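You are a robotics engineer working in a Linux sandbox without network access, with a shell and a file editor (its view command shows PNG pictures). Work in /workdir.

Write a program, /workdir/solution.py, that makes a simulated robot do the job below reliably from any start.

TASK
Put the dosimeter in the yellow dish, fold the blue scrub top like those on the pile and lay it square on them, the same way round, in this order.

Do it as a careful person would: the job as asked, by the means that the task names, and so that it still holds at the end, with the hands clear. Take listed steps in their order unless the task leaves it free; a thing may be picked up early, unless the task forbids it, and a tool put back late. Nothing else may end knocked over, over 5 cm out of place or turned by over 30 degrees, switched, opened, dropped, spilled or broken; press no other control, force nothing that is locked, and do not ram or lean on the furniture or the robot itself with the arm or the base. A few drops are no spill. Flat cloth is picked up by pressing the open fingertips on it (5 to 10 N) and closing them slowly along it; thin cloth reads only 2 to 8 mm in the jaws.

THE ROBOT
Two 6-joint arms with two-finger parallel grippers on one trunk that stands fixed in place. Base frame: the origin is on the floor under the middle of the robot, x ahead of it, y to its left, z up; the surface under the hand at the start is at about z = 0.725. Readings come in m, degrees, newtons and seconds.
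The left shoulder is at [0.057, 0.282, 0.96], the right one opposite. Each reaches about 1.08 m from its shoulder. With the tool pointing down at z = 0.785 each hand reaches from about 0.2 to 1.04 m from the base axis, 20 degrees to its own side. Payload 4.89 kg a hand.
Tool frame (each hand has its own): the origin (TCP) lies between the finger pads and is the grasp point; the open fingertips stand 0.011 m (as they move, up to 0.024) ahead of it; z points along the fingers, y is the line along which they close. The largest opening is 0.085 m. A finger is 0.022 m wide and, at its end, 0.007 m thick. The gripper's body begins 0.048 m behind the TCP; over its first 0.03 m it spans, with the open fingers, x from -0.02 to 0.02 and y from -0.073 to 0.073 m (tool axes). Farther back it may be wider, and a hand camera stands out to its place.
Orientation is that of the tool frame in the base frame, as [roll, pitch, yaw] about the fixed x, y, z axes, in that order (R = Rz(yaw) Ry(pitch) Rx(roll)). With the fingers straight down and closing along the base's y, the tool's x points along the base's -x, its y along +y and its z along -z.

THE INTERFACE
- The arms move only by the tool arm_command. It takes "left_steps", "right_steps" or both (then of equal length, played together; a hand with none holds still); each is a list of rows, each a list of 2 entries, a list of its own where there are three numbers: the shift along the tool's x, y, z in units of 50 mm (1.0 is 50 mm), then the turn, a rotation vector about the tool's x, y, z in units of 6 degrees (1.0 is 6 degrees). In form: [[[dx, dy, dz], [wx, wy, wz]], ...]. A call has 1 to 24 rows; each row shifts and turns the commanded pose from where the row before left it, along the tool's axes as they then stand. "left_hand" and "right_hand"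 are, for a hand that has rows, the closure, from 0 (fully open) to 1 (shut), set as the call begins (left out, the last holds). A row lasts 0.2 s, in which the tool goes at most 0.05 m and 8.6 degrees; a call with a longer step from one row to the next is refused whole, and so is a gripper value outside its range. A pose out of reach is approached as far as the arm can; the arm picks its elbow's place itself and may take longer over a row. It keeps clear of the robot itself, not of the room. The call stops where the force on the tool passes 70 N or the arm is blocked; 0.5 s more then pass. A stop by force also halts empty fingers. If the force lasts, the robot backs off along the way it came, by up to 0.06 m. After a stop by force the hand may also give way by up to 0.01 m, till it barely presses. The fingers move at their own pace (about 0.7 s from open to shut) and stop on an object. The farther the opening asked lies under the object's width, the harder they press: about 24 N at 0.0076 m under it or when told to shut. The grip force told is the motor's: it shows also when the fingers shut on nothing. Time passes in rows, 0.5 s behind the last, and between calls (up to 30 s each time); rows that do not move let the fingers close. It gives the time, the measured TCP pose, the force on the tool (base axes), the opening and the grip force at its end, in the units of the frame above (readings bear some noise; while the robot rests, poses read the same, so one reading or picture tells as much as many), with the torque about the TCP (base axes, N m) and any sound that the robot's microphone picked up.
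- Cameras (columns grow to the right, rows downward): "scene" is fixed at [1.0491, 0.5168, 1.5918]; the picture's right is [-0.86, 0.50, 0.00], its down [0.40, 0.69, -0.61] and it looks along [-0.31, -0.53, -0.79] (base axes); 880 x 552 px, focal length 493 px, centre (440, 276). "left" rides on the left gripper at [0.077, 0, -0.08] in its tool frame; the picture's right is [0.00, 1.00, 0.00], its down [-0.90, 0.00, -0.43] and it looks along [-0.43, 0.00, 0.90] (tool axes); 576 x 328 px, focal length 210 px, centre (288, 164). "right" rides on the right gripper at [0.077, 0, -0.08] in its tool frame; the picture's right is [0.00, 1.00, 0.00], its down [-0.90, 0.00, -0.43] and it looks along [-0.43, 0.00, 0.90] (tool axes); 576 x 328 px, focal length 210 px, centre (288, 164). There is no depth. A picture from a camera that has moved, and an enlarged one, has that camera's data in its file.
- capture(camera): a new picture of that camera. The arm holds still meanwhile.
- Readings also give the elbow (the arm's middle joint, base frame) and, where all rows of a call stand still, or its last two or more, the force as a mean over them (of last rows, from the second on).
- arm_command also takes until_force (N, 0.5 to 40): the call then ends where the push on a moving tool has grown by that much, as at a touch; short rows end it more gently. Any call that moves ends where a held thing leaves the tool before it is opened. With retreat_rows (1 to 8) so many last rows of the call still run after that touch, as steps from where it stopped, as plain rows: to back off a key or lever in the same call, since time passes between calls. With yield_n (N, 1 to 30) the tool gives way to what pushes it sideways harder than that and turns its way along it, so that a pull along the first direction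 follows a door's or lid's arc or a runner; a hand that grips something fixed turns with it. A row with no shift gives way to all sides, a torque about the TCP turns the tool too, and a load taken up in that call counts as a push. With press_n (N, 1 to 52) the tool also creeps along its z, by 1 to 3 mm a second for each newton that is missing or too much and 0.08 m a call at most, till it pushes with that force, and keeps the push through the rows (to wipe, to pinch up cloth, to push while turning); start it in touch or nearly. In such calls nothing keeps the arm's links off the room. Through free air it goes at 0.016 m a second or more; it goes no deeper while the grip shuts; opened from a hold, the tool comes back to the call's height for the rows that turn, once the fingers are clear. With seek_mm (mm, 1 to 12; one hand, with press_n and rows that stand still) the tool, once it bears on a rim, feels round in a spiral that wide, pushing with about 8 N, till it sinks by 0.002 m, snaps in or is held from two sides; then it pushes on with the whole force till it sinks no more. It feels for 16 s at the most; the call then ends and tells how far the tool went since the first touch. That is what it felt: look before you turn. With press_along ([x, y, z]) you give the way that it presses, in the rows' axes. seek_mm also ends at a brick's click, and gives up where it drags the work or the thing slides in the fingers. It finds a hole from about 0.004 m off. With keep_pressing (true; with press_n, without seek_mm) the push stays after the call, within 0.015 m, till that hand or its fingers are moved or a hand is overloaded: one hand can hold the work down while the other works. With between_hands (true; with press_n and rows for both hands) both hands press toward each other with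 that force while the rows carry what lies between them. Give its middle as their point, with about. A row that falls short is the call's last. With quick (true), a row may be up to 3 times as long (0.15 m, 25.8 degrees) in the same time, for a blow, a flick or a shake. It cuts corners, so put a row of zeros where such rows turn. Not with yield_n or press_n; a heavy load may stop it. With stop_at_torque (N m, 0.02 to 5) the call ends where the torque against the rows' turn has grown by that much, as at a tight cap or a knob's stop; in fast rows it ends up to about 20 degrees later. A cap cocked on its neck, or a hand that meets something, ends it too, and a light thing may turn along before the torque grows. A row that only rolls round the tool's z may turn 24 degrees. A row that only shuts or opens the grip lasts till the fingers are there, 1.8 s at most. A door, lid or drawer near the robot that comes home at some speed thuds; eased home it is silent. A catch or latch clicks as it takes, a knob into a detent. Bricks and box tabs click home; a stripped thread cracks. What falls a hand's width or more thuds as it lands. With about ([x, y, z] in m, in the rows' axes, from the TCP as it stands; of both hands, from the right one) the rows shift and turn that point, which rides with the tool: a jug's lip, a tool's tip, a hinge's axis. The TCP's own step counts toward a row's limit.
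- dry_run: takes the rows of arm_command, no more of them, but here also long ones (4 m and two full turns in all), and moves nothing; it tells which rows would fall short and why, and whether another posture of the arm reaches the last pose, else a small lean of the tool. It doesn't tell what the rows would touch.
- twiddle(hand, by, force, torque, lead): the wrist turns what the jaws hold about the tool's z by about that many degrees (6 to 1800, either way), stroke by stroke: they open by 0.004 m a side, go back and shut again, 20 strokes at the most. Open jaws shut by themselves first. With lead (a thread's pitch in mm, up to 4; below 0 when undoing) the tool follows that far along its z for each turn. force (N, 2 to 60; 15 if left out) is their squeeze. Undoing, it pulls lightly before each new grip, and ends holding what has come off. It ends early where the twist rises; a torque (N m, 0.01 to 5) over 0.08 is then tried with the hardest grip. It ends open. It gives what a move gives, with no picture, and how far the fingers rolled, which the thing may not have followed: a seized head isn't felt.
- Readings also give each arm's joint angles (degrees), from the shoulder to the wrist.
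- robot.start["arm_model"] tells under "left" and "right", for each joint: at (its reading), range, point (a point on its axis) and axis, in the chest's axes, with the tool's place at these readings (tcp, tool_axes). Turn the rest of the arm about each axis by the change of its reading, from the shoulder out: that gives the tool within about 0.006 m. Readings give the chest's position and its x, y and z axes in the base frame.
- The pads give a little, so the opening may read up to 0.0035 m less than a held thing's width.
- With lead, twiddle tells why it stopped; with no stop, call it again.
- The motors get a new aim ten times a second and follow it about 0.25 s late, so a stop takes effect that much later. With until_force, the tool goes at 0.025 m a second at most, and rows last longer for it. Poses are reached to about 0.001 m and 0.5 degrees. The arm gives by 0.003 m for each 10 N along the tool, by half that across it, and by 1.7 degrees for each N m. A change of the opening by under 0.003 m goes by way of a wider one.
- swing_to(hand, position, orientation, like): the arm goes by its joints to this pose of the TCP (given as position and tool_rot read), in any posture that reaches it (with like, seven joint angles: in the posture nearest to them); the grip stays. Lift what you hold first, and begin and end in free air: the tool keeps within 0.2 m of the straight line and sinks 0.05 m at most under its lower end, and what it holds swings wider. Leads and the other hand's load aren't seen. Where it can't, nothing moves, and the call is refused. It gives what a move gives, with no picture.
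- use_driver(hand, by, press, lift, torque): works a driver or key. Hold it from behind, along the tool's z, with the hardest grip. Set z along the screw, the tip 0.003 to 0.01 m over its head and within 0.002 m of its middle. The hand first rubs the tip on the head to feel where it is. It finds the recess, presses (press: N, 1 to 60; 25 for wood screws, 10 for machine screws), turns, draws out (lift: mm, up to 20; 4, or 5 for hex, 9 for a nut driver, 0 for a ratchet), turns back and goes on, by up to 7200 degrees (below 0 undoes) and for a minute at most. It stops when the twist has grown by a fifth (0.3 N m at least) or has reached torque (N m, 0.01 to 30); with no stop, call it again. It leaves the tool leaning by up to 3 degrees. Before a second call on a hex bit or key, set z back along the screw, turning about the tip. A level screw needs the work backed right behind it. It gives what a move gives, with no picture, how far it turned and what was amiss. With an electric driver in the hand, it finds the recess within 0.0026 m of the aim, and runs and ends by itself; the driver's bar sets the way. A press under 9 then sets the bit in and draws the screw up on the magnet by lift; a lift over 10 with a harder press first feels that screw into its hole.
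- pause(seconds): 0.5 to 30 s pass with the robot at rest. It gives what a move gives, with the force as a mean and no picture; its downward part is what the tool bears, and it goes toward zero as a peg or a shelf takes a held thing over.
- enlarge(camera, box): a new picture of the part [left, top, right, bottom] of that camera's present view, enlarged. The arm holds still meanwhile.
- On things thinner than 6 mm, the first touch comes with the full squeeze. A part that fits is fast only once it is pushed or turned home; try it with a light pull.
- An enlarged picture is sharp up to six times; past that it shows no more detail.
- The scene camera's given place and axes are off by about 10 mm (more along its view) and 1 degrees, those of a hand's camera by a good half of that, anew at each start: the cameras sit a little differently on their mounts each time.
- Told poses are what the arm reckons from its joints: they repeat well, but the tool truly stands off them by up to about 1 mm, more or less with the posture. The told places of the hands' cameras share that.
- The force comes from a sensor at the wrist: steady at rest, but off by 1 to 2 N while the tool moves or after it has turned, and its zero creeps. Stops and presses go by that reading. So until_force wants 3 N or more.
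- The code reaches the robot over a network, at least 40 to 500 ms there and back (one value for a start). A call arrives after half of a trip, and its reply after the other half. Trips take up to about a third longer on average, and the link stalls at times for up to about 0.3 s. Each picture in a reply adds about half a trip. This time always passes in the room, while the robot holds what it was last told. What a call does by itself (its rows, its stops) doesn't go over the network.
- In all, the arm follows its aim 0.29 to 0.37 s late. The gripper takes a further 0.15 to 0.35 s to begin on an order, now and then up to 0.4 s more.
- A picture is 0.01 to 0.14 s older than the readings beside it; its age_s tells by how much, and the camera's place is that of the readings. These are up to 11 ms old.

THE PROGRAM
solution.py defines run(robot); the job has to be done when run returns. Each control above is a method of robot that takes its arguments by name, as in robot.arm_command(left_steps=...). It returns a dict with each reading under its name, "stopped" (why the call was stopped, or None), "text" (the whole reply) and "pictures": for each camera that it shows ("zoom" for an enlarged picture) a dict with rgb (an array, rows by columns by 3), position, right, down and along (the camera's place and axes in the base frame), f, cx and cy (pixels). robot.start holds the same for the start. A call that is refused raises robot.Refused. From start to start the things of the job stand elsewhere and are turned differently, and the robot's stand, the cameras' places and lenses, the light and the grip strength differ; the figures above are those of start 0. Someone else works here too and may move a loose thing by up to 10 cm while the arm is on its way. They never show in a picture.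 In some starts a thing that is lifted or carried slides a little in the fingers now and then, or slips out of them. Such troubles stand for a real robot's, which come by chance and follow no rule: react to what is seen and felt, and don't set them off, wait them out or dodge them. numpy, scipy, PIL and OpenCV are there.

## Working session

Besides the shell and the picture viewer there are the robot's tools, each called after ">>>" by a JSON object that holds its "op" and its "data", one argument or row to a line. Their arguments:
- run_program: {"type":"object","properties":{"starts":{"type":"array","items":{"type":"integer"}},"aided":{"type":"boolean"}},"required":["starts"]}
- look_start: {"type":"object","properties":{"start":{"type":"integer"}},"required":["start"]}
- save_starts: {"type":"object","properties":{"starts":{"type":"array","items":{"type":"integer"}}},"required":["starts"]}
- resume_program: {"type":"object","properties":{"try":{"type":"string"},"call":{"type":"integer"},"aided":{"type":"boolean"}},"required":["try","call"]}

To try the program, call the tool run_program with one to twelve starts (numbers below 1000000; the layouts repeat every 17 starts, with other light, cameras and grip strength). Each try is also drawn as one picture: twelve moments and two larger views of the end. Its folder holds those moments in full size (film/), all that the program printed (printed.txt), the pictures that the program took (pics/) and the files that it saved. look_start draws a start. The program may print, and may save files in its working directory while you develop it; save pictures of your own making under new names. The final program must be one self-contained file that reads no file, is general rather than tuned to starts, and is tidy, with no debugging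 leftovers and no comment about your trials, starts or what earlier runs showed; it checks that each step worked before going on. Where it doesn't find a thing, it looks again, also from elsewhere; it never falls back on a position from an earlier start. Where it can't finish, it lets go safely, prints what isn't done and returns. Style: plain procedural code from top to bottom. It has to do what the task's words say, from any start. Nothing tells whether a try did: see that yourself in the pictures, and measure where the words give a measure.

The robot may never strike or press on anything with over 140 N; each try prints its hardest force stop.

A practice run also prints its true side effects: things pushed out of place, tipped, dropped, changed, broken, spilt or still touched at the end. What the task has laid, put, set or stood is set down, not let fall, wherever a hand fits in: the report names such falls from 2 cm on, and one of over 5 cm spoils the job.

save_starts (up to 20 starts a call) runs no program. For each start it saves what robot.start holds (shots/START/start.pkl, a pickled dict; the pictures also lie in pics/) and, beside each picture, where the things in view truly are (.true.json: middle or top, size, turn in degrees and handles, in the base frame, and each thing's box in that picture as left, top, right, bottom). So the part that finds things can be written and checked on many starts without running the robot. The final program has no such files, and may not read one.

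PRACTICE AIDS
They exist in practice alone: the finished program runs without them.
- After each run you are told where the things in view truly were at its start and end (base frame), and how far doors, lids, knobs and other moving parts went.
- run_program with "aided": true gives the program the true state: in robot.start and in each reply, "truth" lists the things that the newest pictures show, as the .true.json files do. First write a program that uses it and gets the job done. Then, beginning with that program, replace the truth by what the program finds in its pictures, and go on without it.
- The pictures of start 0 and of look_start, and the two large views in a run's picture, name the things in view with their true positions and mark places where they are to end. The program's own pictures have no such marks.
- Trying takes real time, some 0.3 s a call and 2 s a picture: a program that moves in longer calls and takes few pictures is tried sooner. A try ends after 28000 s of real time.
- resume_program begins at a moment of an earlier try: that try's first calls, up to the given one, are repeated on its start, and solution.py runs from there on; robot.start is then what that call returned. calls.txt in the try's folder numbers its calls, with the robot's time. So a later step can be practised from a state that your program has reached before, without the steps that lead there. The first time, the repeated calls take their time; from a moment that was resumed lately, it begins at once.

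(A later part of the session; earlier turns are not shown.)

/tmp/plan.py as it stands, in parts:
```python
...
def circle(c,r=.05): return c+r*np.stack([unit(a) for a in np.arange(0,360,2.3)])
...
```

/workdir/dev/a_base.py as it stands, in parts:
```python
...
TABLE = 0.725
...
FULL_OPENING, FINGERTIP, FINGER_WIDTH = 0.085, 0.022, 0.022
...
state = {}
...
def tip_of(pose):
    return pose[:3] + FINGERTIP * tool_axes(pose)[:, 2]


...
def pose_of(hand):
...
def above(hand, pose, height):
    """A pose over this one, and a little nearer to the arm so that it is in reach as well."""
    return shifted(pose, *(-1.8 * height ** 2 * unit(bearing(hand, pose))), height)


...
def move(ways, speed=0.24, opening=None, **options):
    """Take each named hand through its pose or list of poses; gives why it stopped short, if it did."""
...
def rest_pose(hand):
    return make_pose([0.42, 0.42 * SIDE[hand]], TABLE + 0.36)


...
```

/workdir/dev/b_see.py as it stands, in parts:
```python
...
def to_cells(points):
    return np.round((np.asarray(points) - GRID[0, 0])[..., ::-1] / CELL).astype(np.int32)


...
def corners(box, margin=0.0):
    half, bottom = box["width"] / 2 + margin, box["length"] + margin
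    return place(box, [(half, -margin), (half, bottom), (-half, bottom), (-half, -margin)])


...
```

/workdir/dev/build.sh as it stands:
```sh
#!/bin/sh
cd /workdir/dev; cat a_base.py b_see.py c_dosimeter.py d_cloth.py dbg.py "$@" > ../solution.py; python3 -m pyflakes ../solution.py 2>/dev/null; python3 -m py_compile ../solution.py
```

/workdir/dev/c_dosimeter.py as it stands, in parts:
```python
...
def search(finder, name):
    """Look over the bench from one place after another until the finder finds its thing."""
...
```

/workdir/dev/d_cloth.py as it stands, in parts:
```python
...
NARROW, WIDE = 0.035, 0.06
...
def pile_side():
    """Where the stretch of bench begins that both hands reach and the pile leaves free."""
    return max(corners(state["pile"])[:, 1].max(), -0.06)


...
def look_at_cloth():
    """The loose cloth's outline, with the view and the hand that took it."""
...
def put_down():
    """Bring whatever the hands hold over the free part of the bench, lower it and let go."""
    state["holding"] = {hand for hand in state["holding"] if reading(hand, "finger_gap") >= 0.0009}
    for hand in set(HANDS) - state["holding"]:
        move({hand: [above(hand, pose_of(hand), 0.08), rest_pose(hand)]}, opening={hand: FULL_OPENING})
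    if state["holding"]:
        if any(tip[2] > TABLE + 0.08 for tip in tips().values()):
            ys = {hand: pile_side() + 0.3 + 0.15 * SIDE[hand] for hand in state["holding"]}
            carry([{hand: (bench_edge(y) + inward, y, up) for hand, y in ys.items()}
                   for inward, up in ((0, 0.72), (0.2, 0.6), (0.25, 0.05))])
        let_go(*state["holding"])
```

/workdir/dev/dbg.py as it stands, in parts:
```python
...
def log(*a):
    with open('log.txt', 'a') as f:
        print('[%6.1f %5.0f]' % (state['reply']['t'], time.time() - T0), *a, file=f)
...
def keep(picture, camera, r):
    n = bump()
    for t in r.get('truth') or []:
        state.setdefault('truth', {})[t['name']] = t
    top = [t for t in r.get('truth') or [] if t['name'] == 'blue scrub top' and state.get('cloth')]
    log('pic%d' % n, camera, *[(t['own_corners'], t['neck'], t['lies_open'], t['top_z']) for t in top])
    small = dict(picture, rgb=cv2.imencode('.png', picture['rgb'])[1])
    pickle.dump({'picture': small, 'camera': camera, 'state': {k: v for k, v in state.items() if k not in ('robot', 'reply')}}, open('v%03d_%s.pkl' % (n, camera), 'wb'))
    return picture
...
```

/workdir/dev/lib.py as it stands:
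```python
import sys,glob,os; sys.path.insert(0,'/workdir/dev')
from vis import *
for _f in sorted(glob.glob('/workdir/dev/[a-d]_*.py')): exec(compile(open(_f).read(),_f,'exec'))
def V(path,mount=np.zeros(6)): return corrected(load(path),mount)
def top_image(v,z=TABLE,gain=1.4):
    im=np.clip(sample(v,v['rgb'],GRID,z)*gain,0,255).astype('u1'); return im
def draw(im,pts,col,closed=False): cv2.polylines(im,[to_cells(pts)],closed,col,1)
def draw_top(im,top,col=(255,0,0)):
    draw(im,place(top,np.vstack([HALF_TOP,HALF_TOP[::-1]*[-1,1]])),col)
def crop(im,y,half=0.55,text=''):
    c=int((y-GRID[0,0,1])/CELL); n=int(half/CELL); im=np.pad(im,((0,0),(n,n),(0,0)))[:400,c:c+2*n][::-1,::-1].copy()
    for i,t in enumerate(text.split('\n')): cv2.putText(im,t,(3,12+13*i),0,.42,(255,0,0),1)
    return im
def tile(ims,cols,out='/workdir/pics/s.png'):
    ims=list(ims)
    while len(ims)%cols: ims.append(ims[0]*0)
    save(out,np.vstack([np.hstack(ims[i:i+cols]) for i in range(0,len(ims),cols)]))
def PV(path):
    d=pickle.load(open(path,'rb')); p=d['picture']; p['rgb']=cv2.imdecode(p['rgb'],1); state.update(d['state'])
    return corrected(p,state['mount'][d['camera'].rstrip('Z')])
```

```bash
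cd /workdir; python3 - <<'E'
s=open('/workdir/dev/d_cloth.py').read()
s=s.replace('''        move({hand: [above(hand, pose_of(hand), 0.08), rest_pose(hand)]}, opening={hand: FULL_OPENING})''','''        lift = np.clip(TABLE + 0.14 - pose_of(hand)[2], 0, 0.1)
        move({hand: [above(hand, pose_of(hand), lift), rest_pose(hand)]}, opening={hand: NARROW})''')
open('/workdir/dev/d_cloth.py','w').write(s)
E
sh dev/build.sh e10.py; python3 dev/mock2.py 4 2>&1 | tail -3 | cut -c1-200
```

```text
the right hand cannot reach [0.83 0.33 0.72]
the right hand cannot reach [0.83 0.33 0.72]
 t 143.8
```

>>> {"op": "run_program", "data": {
  "starts": [17,20,28,21,22,33],
  "aided": true
}}

```text
start 17: the program ran to its end; ended at 293 s after 146 calls; force stops 0; side effects: none; picture: runs/013_start17/film.png
truly, at the start (base frame, m): dosimeter middle [0.78, 0.084, 0.733], turned -70.0 degrees; dosimeter dish top [0.823, -0.502, 0.729], turned -117.0 degrees; blue scrub top middle [0.915, 0.372, 0.764], its own corners (two of the hem, then the upper outer ends) [[0.805, 0.446, 0.727], [0.875, 0.402, 0.727], [0.886, 0.309, 0.726], [0.868, 0.509, 0.726]], the middle of its top edge [1.03, 0.333, 0.727], 14% lying open; folded blue scrub top middle [0.847, -0.222, 0.754], turned -86.0 degrees; folded blue scrub top middle [0.851, -0.215, 0.734], turned -88.0 degrees; yellow dish middle [0.823, -0.502, 0.736], turned -117.0 degrees
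truly, at the end (base frame, m): dosimeter middle [0.821, -0.501, 0.737], turned -111.0 degrees; dosimeter dish top [0.823, -0.502, 0.729], turned -117.0 degrees; blue scrub top middle [0.84, -0.229, 0.775], its own corners (two of the hem, then the upper outer ends) [[0.988, -0.205, 0.766], [1.027, -0.33, 0.749], [0.909, -0.211, 0.765], [0.837, -0.272, 0.776]], the middle of its top edge [0.996, -0.185, 0.776], 29% lying open; folded blue scrub top middle [0.847, -0.222, 0.754], turned -86.0 degrees; folded blue scrub top middle [0.851, -0.215, 0.734], turned -88.0 degrees

start 20: the program ran to its end; ended at 279 s after 142 calls; force stops 0; side effects: none; picture: runs/013_start20/film.png
truly, at the start (base frame, m): dosimeter middle [0.783, -0.059, 0.733], turned 4.0 degrees; dosimeter dish top [0.789, -0.549, 0.729], turned -114.0 degrees; blue scrub top middle [0.799, 0.213, 0.764], its own corners (two of the hem, then the upper outer ends) [[0.705, 0.307, 0.727], [0.765, 0.251, 0.727], [0.757, 0.158, 0.726], [0.78, 0.357, 0.726]], the middle of its top edge [0.903, 0.152, 0.727], 14% lying open; folded blue scrub top middle [0.82, -0.289, 0.754], turned -92.0 degrees; folded blue scrub top middle [0.825, -0.288, 0.734], turned -94.0 degrees; yellow dish middle [0.789, -0.549, 0.736], turned -114.0 degrees
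truly, at the end (base frame, m): dosimeter middle [0.789, -0.548, 0.737], turned -32.0 degrees; dosimeter dish top [0.789, -0.549, 0.729], turned -114.0 degrees; blue scrub top middle [0.815, -0.295, 0.776], its own corners (two of the hem, then the upper outer ends) [[0.975, -0.277, 0.766], [0.973, -0.396, 0.766], [0.876, -0.285, 0.765], [0.815, -0.307, 0.784]], the middle of its top edge [0.974, -0.269, 0.779], 28% lying open; folded blue scrub top middle [0.82, -0.289, 0.754], turned -91.0 degrees; folded blue scrub top middle [0.825, -0.288, 0.734], turned -94.0 degrees

start 28: the program ran to its end; ended at 280 s after 146 calls; force stops 0; side effects: none; picture: runs/013_start28/film.png
truly, at the start (base frame, m): dosimeter middle [0.885, 0.078, 0.733], turned 139.0 degrees; dosimeter dish top [0.787, -0.469, 0.729], turned -99.0 degrees; blue scrub top middle [0.876, 0.345, 0.764], its own corners (two of the hem, then the upper outer ends) [[0.745, 0.362, 0.727], [0.827, 0.354, 0.727], [0.878, 0.276, 0.726], [0.773, 0.447, 0.726]], the middle of its top edge [0.997, 0.362, 0.727], 14% lying open; folded blue scrub top middle [0.892, -0.2, 0.754], turned -85.0 degrees; folded blue scrub top middle [0.896, -0.191, 0.734], turned -87.0 degrees; yellow dish middle [0.787, -0.469, 0.736], turned -99.0 degrees
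truly, at the end (base frame, m): dosimeter middle [0.786, -0.469, 0.737], turned 104.0 degrees; dosimeter dish top [0.787, -0.469, 0.729], turned -99.0 degrees; blue scrub top middle [0.87, -0.207, 0.778], its own corners (two of the hem, then the upper outer ends) [[1.018, -0.155, 0.781], [1.007, -0.281, 0.765], [0.892, -0.241, 0.765], [0.877, -0.23, 0.768]], the middle of its top edge [1.03, -0.168, 0.784], 27% lying open; folded blue scrub top middle [0.892, -0.2, 0.754], turned -85.0 degrees; folded blue scrub top middle [0.896, -0.191, 0.734], turned -87.0 degrees

start 21: the program ran to its end; ended at 139 s after 96 calls; force stops 0; side effects: none; picture: runs/013_start21/film.png
truly, at the start (base frame, m): dosimeter middle [0.672, 0.161, 0.733], turned -41.0 degrees; dosimeter dish top [0.657, -0.351, 0.729], turned -74.0 degrees; blue scrub top middle [0.86, 0.448, 0.764], its own corners (two of the hem, then the upper outer ends) [[0.731, 0.475, 0.727], [0.812, 0.461, 0.727], [0.856, 0.378, 0.726], [0.766, 0.558, 0.726]], the middle of its top edge [0.982, 0.453, 0.727], 14% lying open; folded blue scrub top middle [0.786, -0.095, 0.754], turned -92.0 degrees; folded blue scrub top middle [0.791, -0.095, 0.734], turned -95.0 degrees; yellow dish middle [0.657, -0.351, 0.736], turned -74.0 degrees
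truly, at the end (base frame, m): dosimeter middle [0.656, -0.35, 0.737], turned -77.0 degrees; dosimeter dish top [0.657, -0.351, 0.729], turned -74.0 degrees; blue scrub top middle [0.87, 0.367, 0.737], its own corners (two of the hem, then the upper outer ends) [[0.934, 0.525, 0.727], [0.992, 0.667, 0.727], [0.602, 0.543, 0.736], [0.914, 0.021, 0.777]], the middle of its top edge [0.715, 0.201, 0.733], 57% lying open; yellow dish middle [0.657, -0.351, 0.736], turned -74.0 degrees
the left hand has no hold on the cloth

start 22: the program ran to its end; ended at 329 s after 142 calls; force stops 0; side effects: none; picture: runs/013_start22/film.png
truly, at the start (base frame, m): dosimeter middle [0.744, 0.053, 0.733], turned 151.0 degrees; dosimeter dish top [0.778, -0.438, 0.729], turned -76.0 degrees; blue scrub top middle [0.879, 0.447, 0.764], its own corners (two of the hem, then the upper outer ends) [[0.747, 0.452, 0.727], [0.829, 0.452, 0.727], [0.887, 0.378, 0.726], [0.767, 0.54, 0.726]], the middle of its top edge [0.998, 0.474, 0.727], 14% lying open
truly, at the end (base frame, m): dosimeter middle [0.779, -0.437, 0.737], turned 115.0 degrees; dosimeter dish top [0.778, -0.438, 0.729], turned -76.0 degrees; blue scrub top middle [0.932, -0.199, 0.776], its own corners (two of the hem, then the upper outer ends) [[1.059, -0.187, 0.766], [1.091, -0.332, 0.739], [1.017, -0.186, 0.765], [0.953, -0.227, 0.777]], the middle of its top edge [1.095, -0.18, 0.772], 29% lying open; folded blue scrub top middle [0.927, -0.194, 0.754], turned -92.0 degrees; folded blue scrub top middle [0.932, -0.193, 0.734], turned -95.0 degrees

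start 33: the program ran to its end; ended at 295 s after 146 calls; force stops 0; side effects: none; picture: runs/013_start33/film.png
truly, at the start (base frame, m): dosimeter middle [0.731, 0.184, 0.733], turned 113.0 degrees; dosimeter dish top [0.778, -0.326, 0.729], turned -114.0 degrees; blue scrub top middle [0.857, 0.532, 0.764], its own corners (two of the hem, then the upper outer ends) [[0.735, 0.584, 0.727], [0.812, 0.554, 0.727], [0.84, 0.465, 0.726], [0.786, 0.658, 0.726]], the middle of its top edge [0.977, 0.514, 0.727], 14% lying open; folded blue scrub top middle [0.876, -0.077, 0.754], turned -83.0 degrees; folded blue scrub top middle [0.879, -0.066, 0.734], turned -86.0 degrees; yellow dish middle [0.778, -0.326, 0.736], turned -114.0 degrees
truly, at the end (base frame, m): dosimeter middle [0.778, -0.326, 0.737], turned 78.0 degrees; dosimeter dish top [0.778, -0.326, 0.729], turned -114.0 degrees; blue scrub top middle [0.871, -0.077, 0.776], its own corners (two of the hem, then the upper outer ends) [[1.014, -0.038, 0.766], [1.053, -0.176, 0.755], [0.926, -0.059, 0.765], [0.89, -0.103, 0.78]], the middle of its top edge [1.023, -0.032, 0.773], 28% lying open; folded blue scrub top middle [0.876, -0.077, 0.754], turned -83.0 degrees; folded blue scrub top middle [0.879, -0.066, 0.734], turned -86.0 degrees
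```

```bash
cd /workdir; for d in runs/013_*; do tail -1 $d/log.txt | cut -c1-20; grep -E "\] (folded|hem)" $d/log.txt | cut -c1-200; done
cat > dev/tops.py <<'E'
"""tops.py cols[,skip[,percent]] rundir...: all views from above with the pinches that follow"""
exec(open('/workdir/dev/lib.py').read())
import re,time
ims=[]; a=list(map(int,sys.argv[1].split(','))); cols,skip,pc=a+[0,0,100][len(a):]
for d in sys.argv[2:]:
    txt=open(d+'/log.txt').read(); ms=list(re.finditer(r'>> look_at_cloth.*?pic(\d+) (left|right)',txt,re.S))
    for k,m in list(enumerate(ms))[skip:]:
        seg=txt[m.end():ms[k+1].start() if k+1<len(ms) else None]
        v=PV(d+'/v%03d_%s.pkl'%(int(m[1]),m[2])); im=top_image(v); t=d.split('/')[-1].replace('_start','.')+' #'+m[1]
        g=cv2.GaussianBlur(im.astype('f4'),(0,0),1.0); im=np.clip(g+1.5*(g-cv2.GaussianBlur(g,(0,0),4)),0,255).astype('u1')
        r=re.search(r"<< fit_top .*?'origin': array\(\[ *([-\d.]+) *, *([-\d.]+) *\]\), 'heading': ([-\d.]+).*?'score': ([-\d.]+)",seg)
        if r:
            top={'origin':np.array([float(r[1]),float(r[2])]),'heading':float(r[3])}; t+=' %s h%.0f'%(r[4],top['heading'])
            if float(r[4])>.5: draw_top(im,top)
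        draw(im,corners(state['pile']),(0,255,0),True)
        tr=state['truth'].get('blue scrub top')
        if tr:
            for i,c in enumerate(tr['own_corners']+[tr['neck']]): cv2.circle(im,tuple(to_cells(c[:2])),3,[(255,0,0),(255,140,0),(255,255,0),(255,255,255),(255,0,255)][i],-1)
        for l in re.findall(r'call\d+ [^\n]*press_n',seg):
            for q in re.findall(r' ([lr]) \[([^\]]*)\].*? g([-\d.]+)',l):
                if float(q[2])<.02:
                    c=tuple(to_cells(tip_of(np.array(eval(q[1]),float))[:2])); cv2.drawMarker(im,c,(0,0,0),0,9); t+=' %s%.1f'%(q[0],1000*float(q[2]))
        ims.append(cv2.resize(crop(im,pile_side()+.36,.48)[30:350].copy(),None,fx=pc/100,fy=pc/100,interpolation=cv2.INTER_AREA))
        cv2.putText(ims[-1],t,(3,12),0,.45,(200,0,0),1)
    while len(ims)%cols and len(sys.argv)>3 and cols<6: ims.append(ims[0]*0)
tile(ims,cols)
E
python3 dev/tops.py 4,2,85 runs/013_start*
```

```text
[ 291.5  2633] FINAL
[ 171.7  1251] hem {'left': array([0.693, 0.546]), 'right': array([0.693, 0.086])} 0.45999781547258733
[ 250.4  2211] folded 0.35196709877288834 {'origin': array([0.991, 0.224]), 'heading': 179.7288880637361, 'width': 0.4994610830269079} [-0.028 -0.011] 175.6051701267968 0.13580282429846907
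[ 278.4  2621] FINAL
[ 164.7  1297] hem {'left': array([0.632, 0.562]), 'right': array([0.638, 0.106])} 0.4557347901296996
[ 230.1  2091] folded 0.3525588283375852 {'origin': array([0.944, 0.236]), 'heading': 182.90977085579675, 'width': 0.5069556899579036} [-0.039 -0.008] -172.0614820046248 0.15834554804249032
[ 138.8   985] << pu
[ 326.6  2983] FINAL
[ 198.3  1525] hem {'left': array([0.731, 0.492]), 'right': array([0.673, 0.034])} 0.4611710234773929
[ 277.1  2518] folded 0.3538570363146476 {'origin': array([0.999, 0.221]), 'heading': 179.51860117001308, 'width': 0.4868795776741389} [-0.047 -0.016] 177.80296078648973 0.15008253989574977
[ 278.9  2570] FINAL
[ 172.0  1334] hem {'left': array([0.764, 0.546]), 'right': array([0.737, 0.08 ])} 0.46642467295320145
[ 237.9  2117] folded 0.348672870949502 {'origin': array([1.035, 0.245]), 'heading': 170.22235625443895, 'width': 0.5005988683857101} [-0.035 -0.013] 166.61253459447448 0.14121630809423077
[ 293.1  2513] FINAL
[ 174.8  1255] hem {'left': array([0.622, 0.696]), 'right': array([0.62 , 0.239])} 0.4565603725757961
[ 245.2  1929] folded 0.3499361827223218 {'origin': array([0.944, 0.37 ]), 'heading': 175.08180147693173, 'width': 0.4976053935135367} [-0.068 -0.014] 172.56656969864332 0.1338823148140702
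```

View /workdir/pics/s.png

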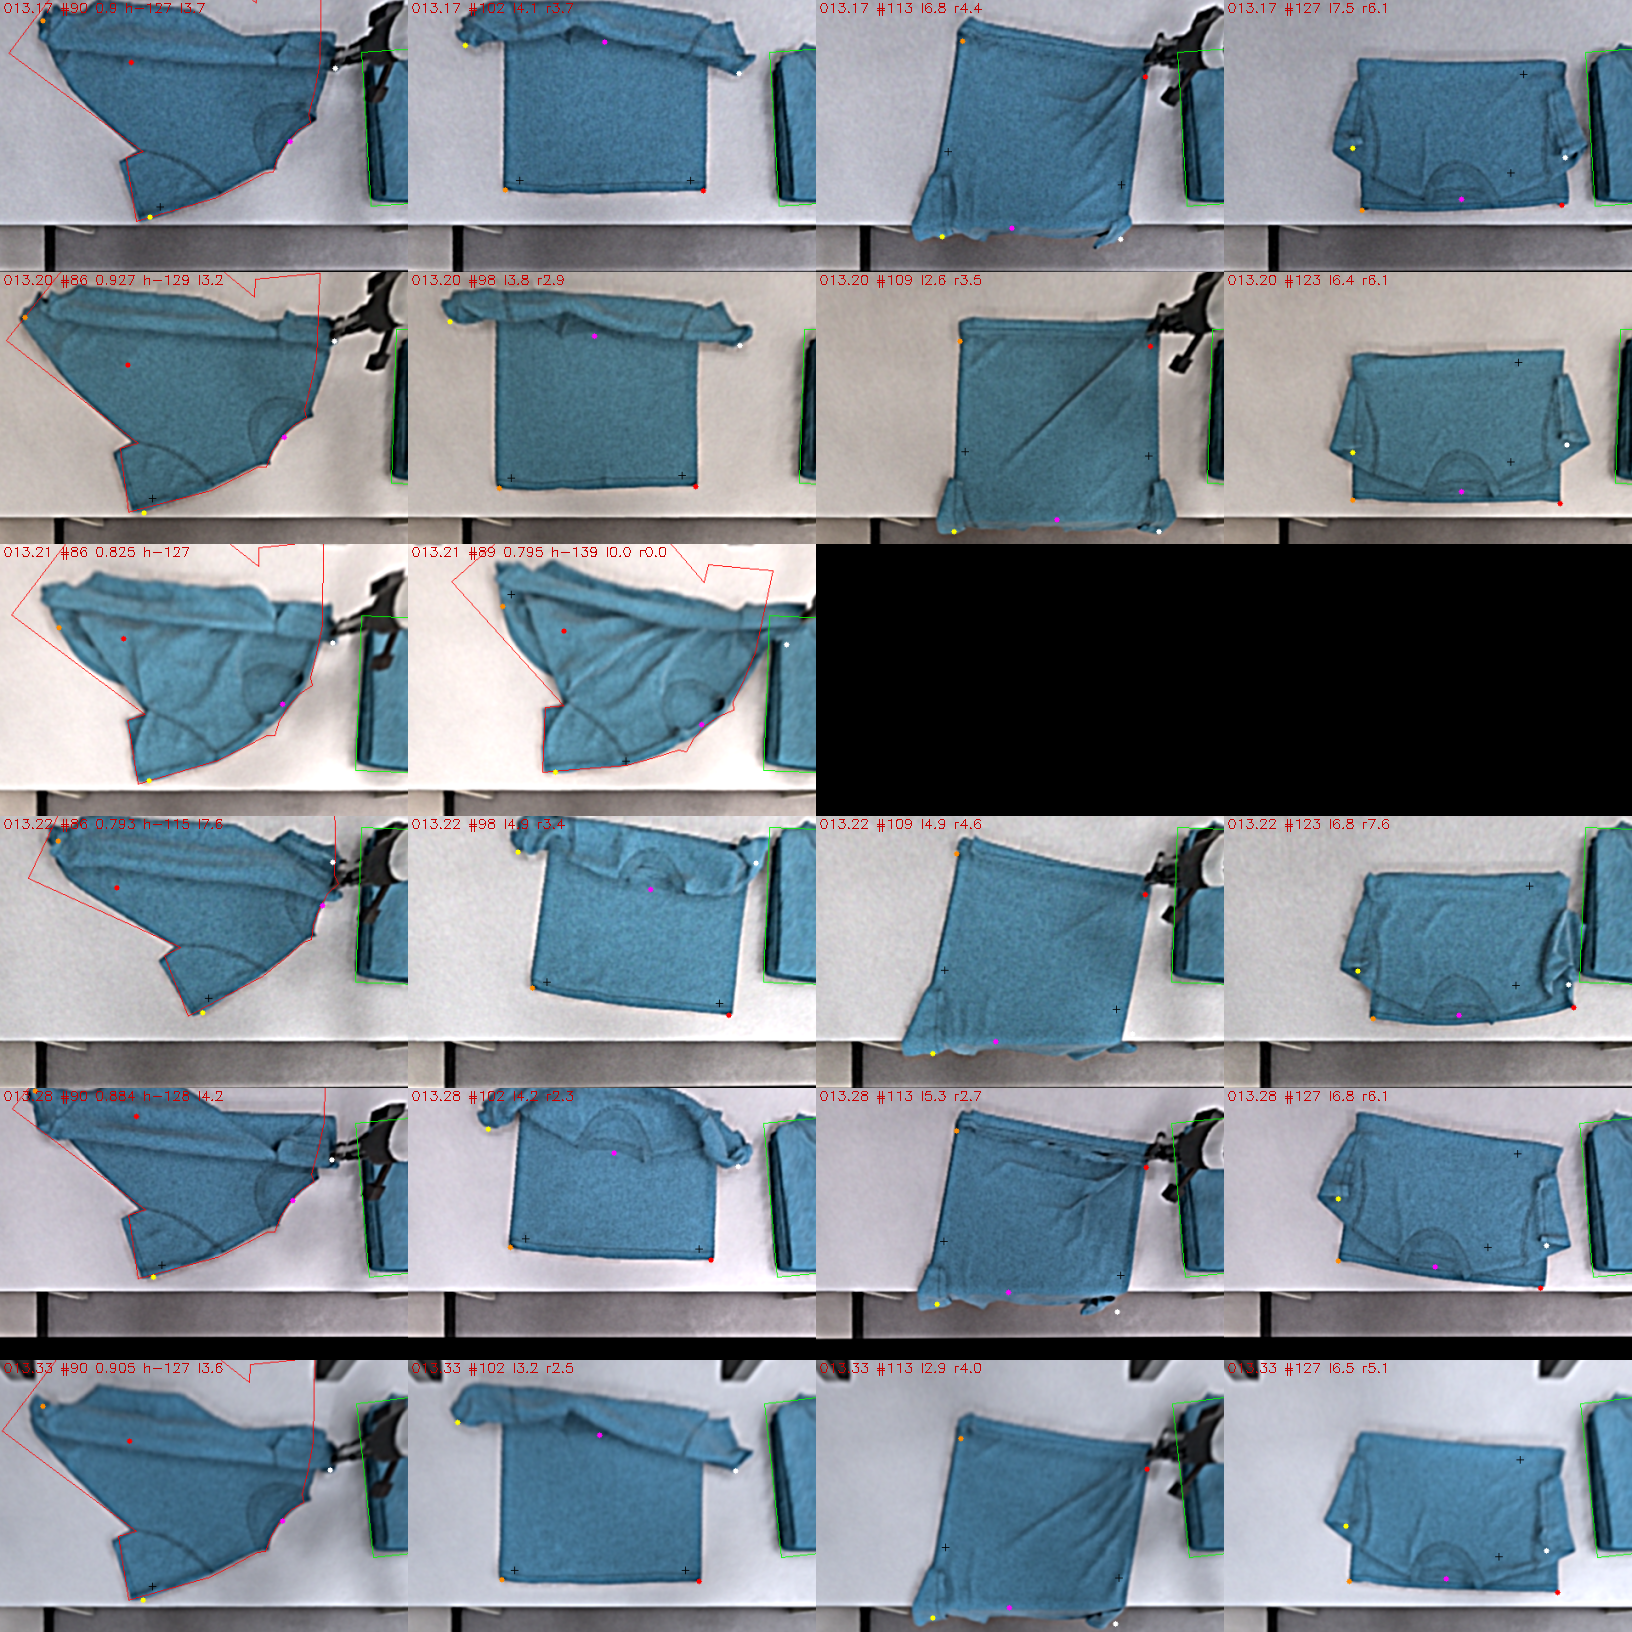

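```bash
cd /workdir && ls dev && ls runs | tail -20 && wc -l dev/*.py solution.py && cat dev/build.sh
```

```text
a_base.py
b_see.py
build.sh
c_dosimeter.py
d_cloth.py
dbg.py
e1.py
e10.py
e2.py
e3.py
e5.py
e6.py
e7.py
e8.py
e9.py
layouts.json
lib.py
lib0.py
m4.sh
mkstate.py
mock.py
mock2.py
mock3.py
mock4.py
old2_d_cloth.txt
old3_d_cloth.txt
old4_b_see.txt
old4_d_cloth.txt
old_d_cloth.txt
pk.py
sheet.py
st.py
tops.py
vis.py
010_start5
010_start8
011_start1
011_start12
011_start18
011_start3
011_start5
011_start8
012_start0
012_start1
012_start10
012_start12
012_start16
012_start6
013_start17
013_start20
013_start21
013_start22
013_start28
013_start33
   333 dev/a_base.py
   200 dev/b_see.py
   118 dev/c_dosimeter.py
   331 dev/d_cloth.py
    58 dev/dbg.py
    17 dev/e1.py
    38 dev/e10.py
    15 dev/e2.py
    68 dev/e3.py
    54 dev/e5.py
    27 dev/e6.py
    85 dev/e7.py
    80 dev/e8.py
   104 dev/e9.py
    20 dev/lib.py
    71 dev/lib0.py
     5 dev/mkstate.py
    38 dev/mock.py
    33 dev/mock2.py
    39 dev/mock3.py
    43 dev/mock4.py
    12 dev/pk.py
    14 dev/sheet.py
     2 dev/st.py
    26 dev/tops.py
    27 dev/vis.py
  1078 solution.py
  2936 total
#!/bin/sh
cd /workdir/dev; cat a_base.py b_see.py c_dosimeter.py d_cloth.py dbg.py "$@" > ../solution.py; python3 -m pyflakes ../solution.py 2>/dev/null; python3 -m py_compile ../solution.py
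```

```bash
cd /workdir && cat dev/a_base.py
```

```text
"""Put the dosimeter in the dish, then spread, fold and pile the scrub top.

A hand's pose is six numbers: the TCP's x, y, z, the lean of the fingers away from straight
down (degrees toward +x and toward +y) and the yaw (degrees; 0 closes along y, camera behind).
"""
import itertools

import cv2
import numpy as np
from scipy import ndimage
from scipy.optimize import least_squares
from scipy.spatial import cKDTree
from scipy.spatial.transform import Rotation

TABLE = 0.725
HANDS = ("left", "right")
SIDE = {"left": 1, "right": -1}
OTHER = {"left": "right", "right": "left"}
FOOT = {"left": np.array([0.06, 0.42]), "right": np.array([0.06, -0.42])}
SHOULDER_Z, UPPER_ARM, FOREARM, WRIST_OFFSET, WRIST_LINK, TOOL_LENGTH = 0.96, 0.425, 0.392, 0.134, 0.1, 0.242
FULL_OPENING, FINGERTIP, FINGER_WIDTH = 0.085, 0.022, 0.022
CAMERA = np.array([0.077, 0, -0.08])
BRISK = 0.42
DOSIMETER_SIZE, DOSIMETER_HEIGHT, DISH_HEIGHT, DISH_FLOOR = (0.032, 0.056), 0.017, 0.022, 0.004

state = {}


class Trouble(Exception):
    """A step has not worked."""


class OutOfReach(Trouble):
    """The arms cannot take up the poses that a step needs."""


# ---------------------------------------------------------------- geometry

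def unit(degrees):
    return np.array([np.cos(np.radians(degrees)), np.sin(np.radians(degrees))])


def heading(vector):
    return float(np.degrees(np.arctan2(vector[1], vector[0])))


def wrap(degrees, period=360.0):
    return (degrees + period / 2) % period - period / 2


def length(vector):
    return float(np.linalg.norm(vector))


def make_pose(xy, z, yaw=0.0, lean=(0.0, 0.0)):
    return np.array([xy[0], xy[1], z, lean[0], lean[1], yaw], float)


def tool_axes(pose):
    lean, yaw = (cv2.Rodrigues(np.radians(turn))[0] for turn in ([pose[4], -pose[3], 0.0], [0.0, 0.0, pose[5]]))
    return lean @ yaw * [-1, 1, -1]


def tip_pose(point, yaw, lean):
    """The pose that has the fingertips at this point, with their lowest corner at its height."""
    pose = make_pose(point, point[2], yaw, lean)
    axes = tool_axes(pose)
    pose[:3] += [0, 0, FINGER_WIDTH / 2 * abs(axes[2, 0])] - FINGERTIP * axes[:, 2]
    return pose


def tip_of(pose):
    return pose[:3] + FINGERTIP * tool_axes(pose)[:, 2]


def bearing(hand, xy):
    return heading(np.asarray(xy[:2]) - FOOT[hand])


def arm_posture(hand, pose):
    """Spare reach, wrist bend and roll at this pose, and the places of the arm's joints from the TCP back."""
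    mirror = np.array([1, SIDE[hand], 1])
    axes = tool_axes(pose)
    x, z = axes[:, 0] * mirror, axes[:, 2] * mirror
    shoulder = np.append(FOOT["left"], SHOULDER_Z)
    wrist = pose[:3] * mirror - TOOL_LENGTH * z - shoulder
    pan = np.arctan2(wrist[1], wrist[0]) + np.arcsin(WRIST_OFFSET / max(length(wrist[:2]), WRIST_OFFSET))
    out, across = np.array([np.cos(pan), np.sin(pan), 0]), np.array([-np.sin(pan), np.cos(pan), 0])
    pitch = np.arctan2(z @ out, -z[2])
    link = out * np.cos(pitch) + [0, 0, np.sin(pitch)]
    forearm_end = wrist - WRIST_LINK * link + WRIST_OFFSET * across
    stretch = length(forearm_end)
    rise = np.arctan2(forearm_end[2], forearm_end @ out) + np.arccos(
        np.clip((UPPER_ARM ** 2 + stretch ** 2 - FOREARM ** 2) / (2 * UPPER_ARM * stretch), -1, 1))
    elbow = UPPER_ARM * (out * np.cos(rise) + [0, 0, np.sin(rise)])
    roll = np.degrees(np.arctan2(x @ np.cross(z, link), -x @ link))
    expected = SIDE[hand] * pose[5] - np.degrees(pan)
    joints = np.array([wrist + TOOL_LENGTH * z, wrist, wrist - WRIST_LINK * link, forearm_end, elbow])
    return {"spare": UPPER_ARM + FOREARM - stretch, "bend": np.degrees(np.arcsin(z @ across)),
            "roll": expected + wrap(roll - expected), "joints": (joints + shoulder) * mirror,
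            "camera": pose[:3] + axes @ CAMERA}


def over_pile(point, margin):
    return "pile" in state and cv2.pointPolygonTest(corners(state["pile"], margin).astype(np.float32), point[:2], False) > 0


def reachable(hand, pose, spare=0.012):
    posture = arm_posture(hand, pose)
    return (spare < posture["spare"] < 0.6 and abs(posture["bend"]) < 66 and abs(posture["roll"]) < 168
            and posture["joints"][3, 2] > TABLE + 0.125
            and posture["camera"][2] > TABLE + 0.045 + 0.025 * over_pile(posture["camera"], 0.025))


def clearance(postures):
    """How far the two arms stay from each other, each taken as a chain of balls."""
    balls = [np.vstack([posture["camera"], resampled(posture["joints"], 0.04)[2:]]) for posture in postures]
    radii = [np.append(0.03, np.full(len(chain) - 1, 0.055)) for chain in balls]
    return (np.linalg.norm(balls[0][:, None] - balls[1], axis=2) - radii[0][:, None] - radii[1]).min()


def best_poses(choices):
    """For each hand one of its (cost, place, yaw, lean) choices: the cheapest in reach that keep the arms apart."""
    within = {hand: [] for hand in choices}
    for hand, found in within.items():
        for cost, point, yaw, lean in sorted(choices[hand], key=lambda choice: choice[0]):
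            pose = tip_pose(point, yaw, lean)
            if reachable(hand, pose):
                found.append((cost, pose, arm_posture(hand, pose)))
            if len(found) == 30:
                break
        if not found:
            raise OutOfReach(f"the {hand} hand cannot reach {np.round(point, 2)}")
    for picks in sorted(itertools.product(*within.values()), key=lambda picks: sum(pick[0] for pick in picks)):
        if len(picks) == 1 or clearance([pick[2] for pick in picks]) > 0.025:
            return {hand: pick[1] for hand, pick in zip(within, picks)}
    raise OutOfReach("the arms would be in each other's way")


def grip_choices(hand, xy, z, closing, turns=(0,), roll_to_come=0.0):
    """Ways to set both fingertips down at a place, closing along this direction or one turned from it."""
    choices = []
    for yaw, turn, lean in itertools.product(wrap(closing - 90, 180) + np.array([-180, 0, 180]), turns, range(-36, 37, 6)):
        rolls = np.abs(yaw + turn - bearing(hand, xy) + np.array([0, roll_to_come]))
        cost = abs(lean) + abs(turn) + rolls.sum() / 12 + 2 * max(rolls.max() - 150, 0)
        choices.append((cost, np.append(xy, z), yaw + turn, lean * unit(yaw + turn)))
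    return choices


def carry_choices(hand, point, yaw, lean):
    """Ways to have the fingertips at a point in the air with about this yaw and lean."""
    outward = bearing(hand, point)
    return [(more + abs(aside) / 4 + abs(turn), point, yaw + turn, lean + more * unit(outward + aside))
            for more in range(0, 121, 6) for aside in (0, -40, 40) for turn in (0, -30, 30, -60, 60)
            if more or not aside]


# ---------------------------------------------------------------- motion

def reading(hand, name):
    return state["reply"][f"{hand}_{name}"]


def pose_of(hand):
    axes = Rotation.from_euler("xyz", reading(hand, "tool_rot"), degrees=True).as_matrix()
    lean = np.degrees(np.arccos(np.clip(-axes[2, 2], -1, 1))) * unit(heading(axes[:, 2]))
    pose = np.concatenate([reading(hand, "position"), lean, [0.0]])
    twist = tool_axes(pose).T @ axes
    joints = reading(hand, "joint angles")
    expected = SIDE[hand] * (joints[-1] - joints[0])
    pose[5] = expected + wrap(-heading(twist[:, 0]) - expected)
    return pose


def shifted(pose, dx=0.0, dy=0.0, dz=0.0):
    return pose + [dx, dy, dz, 0, 0, 0]


def above(hand, pose, height):
    """A pose over this one, and a little nearer to the arm so that it is in reach as well."""
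    return shifted(pose, *(-1.8 * height ** 2 * unit(bearing(hand, pose))), height)


def command(rows, opening=None, **options):
    arguments = {f"{hand}_steps": steps for hand, steps in rows.items()}
    for hand, width in (opening or {}).items():
        arguments[f"{hand}_hand"] = float(np.clip(1 - width / FULL_OPENING, 0, 1))
    state["reply"] = state["robot"].arm_command(**arguments, **options)
    return state["reply"]["stopped"]


def move(ways, speed=0.24, opening=None, **options):
    """Take each named hand through its pose or list of poses; gives why it stopped short, if it did."""
    ways = {hand: np.vstack([pose_of(hand), way]) for hand, way in ways.items()}
    quick = speed > 0.245
    most_shift, most_turn = speed * 0.2, 16.0 if quick else 8.0
    samples = {hand: [way[0]] for hand, way in ways.items()}
    for leg in range(max(len(way) for way in ways.values()) - 1):
        legs = {hand: way[min(leg + 1, len(way) - 1)] - samples[hand][-1] for hand, way in ways.items()}
        count = int(np.ceil(max(max(length(d[:3]) / most_shift, (length(d[3:5]) + abs(d[5])) / most_turn, 1)
                                for d in legs.values())))
        for hand, difference in legs.items():
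            begin = samples[hand][-1]
            samples[hand] += [begin + difference * (k + 1) / count for k in range(count)]
    rows = {hand: [] for hand in ways}
    for hand, poses in samples.items():
        frames = [tool_axes(pose) for pose in poses]
        for k in range(len(poses) - 1):
            shift = frames[k].T @ (poses[k + 1][:3] - poses[k][:3])
            turn = Rotation.from_matrix(frames[k].T @ frames[k + 1]).as_rotvec(degrees=True)
            rows[hand].append([(shift / 0.05).tolist(), (turn / 6).tolist()])
    if quick:
        options["quick"] = True
    for first in range(0, max(len(steps) for steps in rows.values()), 24):
        stopped = command({hand: steps[first:first + 24] for hand, steps in rows.items()},
                          opening if first == 0 else None, **options)
        if stopped:
            return stopped
    return None


def set_fingers(opening, rows=1, **options):
    return command({hand: [[[0, 0, 0], [0, 0, 0]]] * rows for hand in opening}, opening, **options)


def rest_pose(hand):
    return make_pose([0.42, 0.42 * SIDE[hand]], TABLE + 0.36)


# ---------------------------------------------------------------- pictures

def corrected(picture, mount):
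    """The picture with its camera's place and axes put right by the mount's error (m, radians)."""
    axes = np.column_stack([picture["right"], picture["down"], picture["along"]])
    return {"rgb": picture["rgb"], "f": picture["f"], "middle": np.array([picture["cx"], picture["cy"]]) - 0.5,
            "position": picture["position"] + axes @ mount[:3],
            "axes": axes @ Rotation.from_rotvec(mount[3:]).as_matrix()}


def raw_picture(camera):
    return state["robot"].capture(camera=camera)["pictures"][camera]


def raw_close_up(camera, view, point, radius):
    """An enlarged picture of what lies within the radius round a point of the camera's present view."""
    size = np.array(view["rgb"].shape[1::-1])
    half = np.clip(view["f"] * radius / length(point - view["position"]), 28, size[1] / 2) * size / size[1]
    middle = np.clip(to_pixels(view, point), half, size - half)
    box = np.round(np.concatenate([middle - half, middle + half])).astype(int).tolist()
    return state["robot"].enlarge(camera=camera, box=box)["pictures"]["zoom"]


def look(camera):
    return corrected(raw_picture(camera), state["mount"][camera])


def look_closer(camera, view, point, radius):
    return corrected(raw_close_up(camera, view, point, radius), state["mount"][camera])


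def to_pixels(view, points):
    local = (np.asarray(points) - view["position"]) @ view["axes"]
    return view["middle"] + view["f"] * local[..., :2] / np.maximum(local[..., 2:], 1e-3)


def rays(view, pixels):
    flat = (np.asarray(pixels, float) - view["middle"]) / view["f"]
    return np.concatenate([flat, np.ones_like(flat[..., :1])], -1) @ view["axes"].T


def to_level(view, pixels, z):
    """Where the pixels' lines of sight meet the level plane at height z."""
    ray = rays(view, pixels)
    return view["position"][:2] + ray[..., :2] * (z - view["position"][2]) / np.minimum(ray[..., 2:], -1e-3)


def viewing_pose(hand, target, distance, yaw=0.0, lean=(0.0, 0.0), spot=(0.0, -0.1)):
    """A pose from which the target shows at this spot of the picture (right, down; in focal lengths)."""
    sight = np.array([-0.43, 0, 0.90]) + spot[0] * np.array([0, 1, 0]) + spot[1] * np.array([-0.90, 0, -0.43])
    offset = CAMERA + distance * sight / length(sight)
    for extra in range(0, 90, 4):
        pose = make_pose([0, 0], 0, yaw, np.asarray(lean) + extra * unit(bearing(hand, target)))
        pose[:3] = target - tool_axes(pose) @ offset
        if reachable(hand, pose, 0.015):
            return pose
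    raise Trouble(f"the {hand} hand cannot look at {np.round(target, 2)}")


def yellow_mask(rgb):
    red, green, blue = cv2.GaussianBlur(rgb, (0, 0), 0.6).astype(float).transpose(2, 0, 1)
    return np.minimum(red, green) - blue > 0.3 * red + 12


def yellow_patches(view, z):
    """The yellow patches of a picture as level rectangles at height z."""
    mask = yellow_mask(view["rgb"])
    labels, count = ndimage.label(ndimage.binary_dilation(mask, iterations=3))
    patches = []
    for label in range(1, count + 1):
        pixels = np.argwhere(mask & (labels == label))[:, ::-1]
        if len(pixels) < 25:
            continue
        centre, size, angle = cv2.minAreaRect((to_level(view, pixels, z) * 1000).astype(np.float32))
        patches.append({"centre": np.array(centre) / 1000, "size": np.sort(size) / 1000,
                        "along": angle if size[0] > size[1] else angle + 90})
    return patches


def find_yellow(view, z, size, slack):
    """The patch on the bench that is nearest to this size, or None."""
    misfit = lambda patch: np.abs(patch["size"] / size - 1).max()
    patches = [patch for patch in yellow_patches(view, z) if misfit(patch) < slack
               and 0.5 < patch["centre"][0] < 1.15 and abs(patch["centre"][1]) < 0.98]
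    return min(patches, key=misfit, default=None)


def find_dosimeter(view, slack=0.25):
    return find_yellow(view, TABLE + DOSIMETER_HEIGHT, [0.028, 0.049], slack)


def find_dish(view, slack=0.15):
    return find_yellow(view, TABLE + DISH_HEIGHT, [0.1, 0.12], slack)


def holds_dosimeter(view, dish):
    """Whether the dosimeter's case and display, which are not yellow, show in the dish and clear of its rim."""
    steps = np.linspace(-0.43, 0.43, 87)
    shares = np.stack(np.meshgrid(steps, steps), -1)
    points = place({"origin": dish["centre"], "heading": dish["along"]}, shares * dish["size"])
    red, _, blue = sample(view, view["rgb"], points, TABLE + DISH_HEIGHT).transpose(2, 0, 1)
    yellowness = (red - blue) / (red + blue + 1)
    dull = (yellowness < 0.45 * np.median(yellowness)) & (red < 1.1 * np.median(red))
    return dull.mean() > 0.015 and np.abs(shares[dull].mean(0)).max() < 0.3
```

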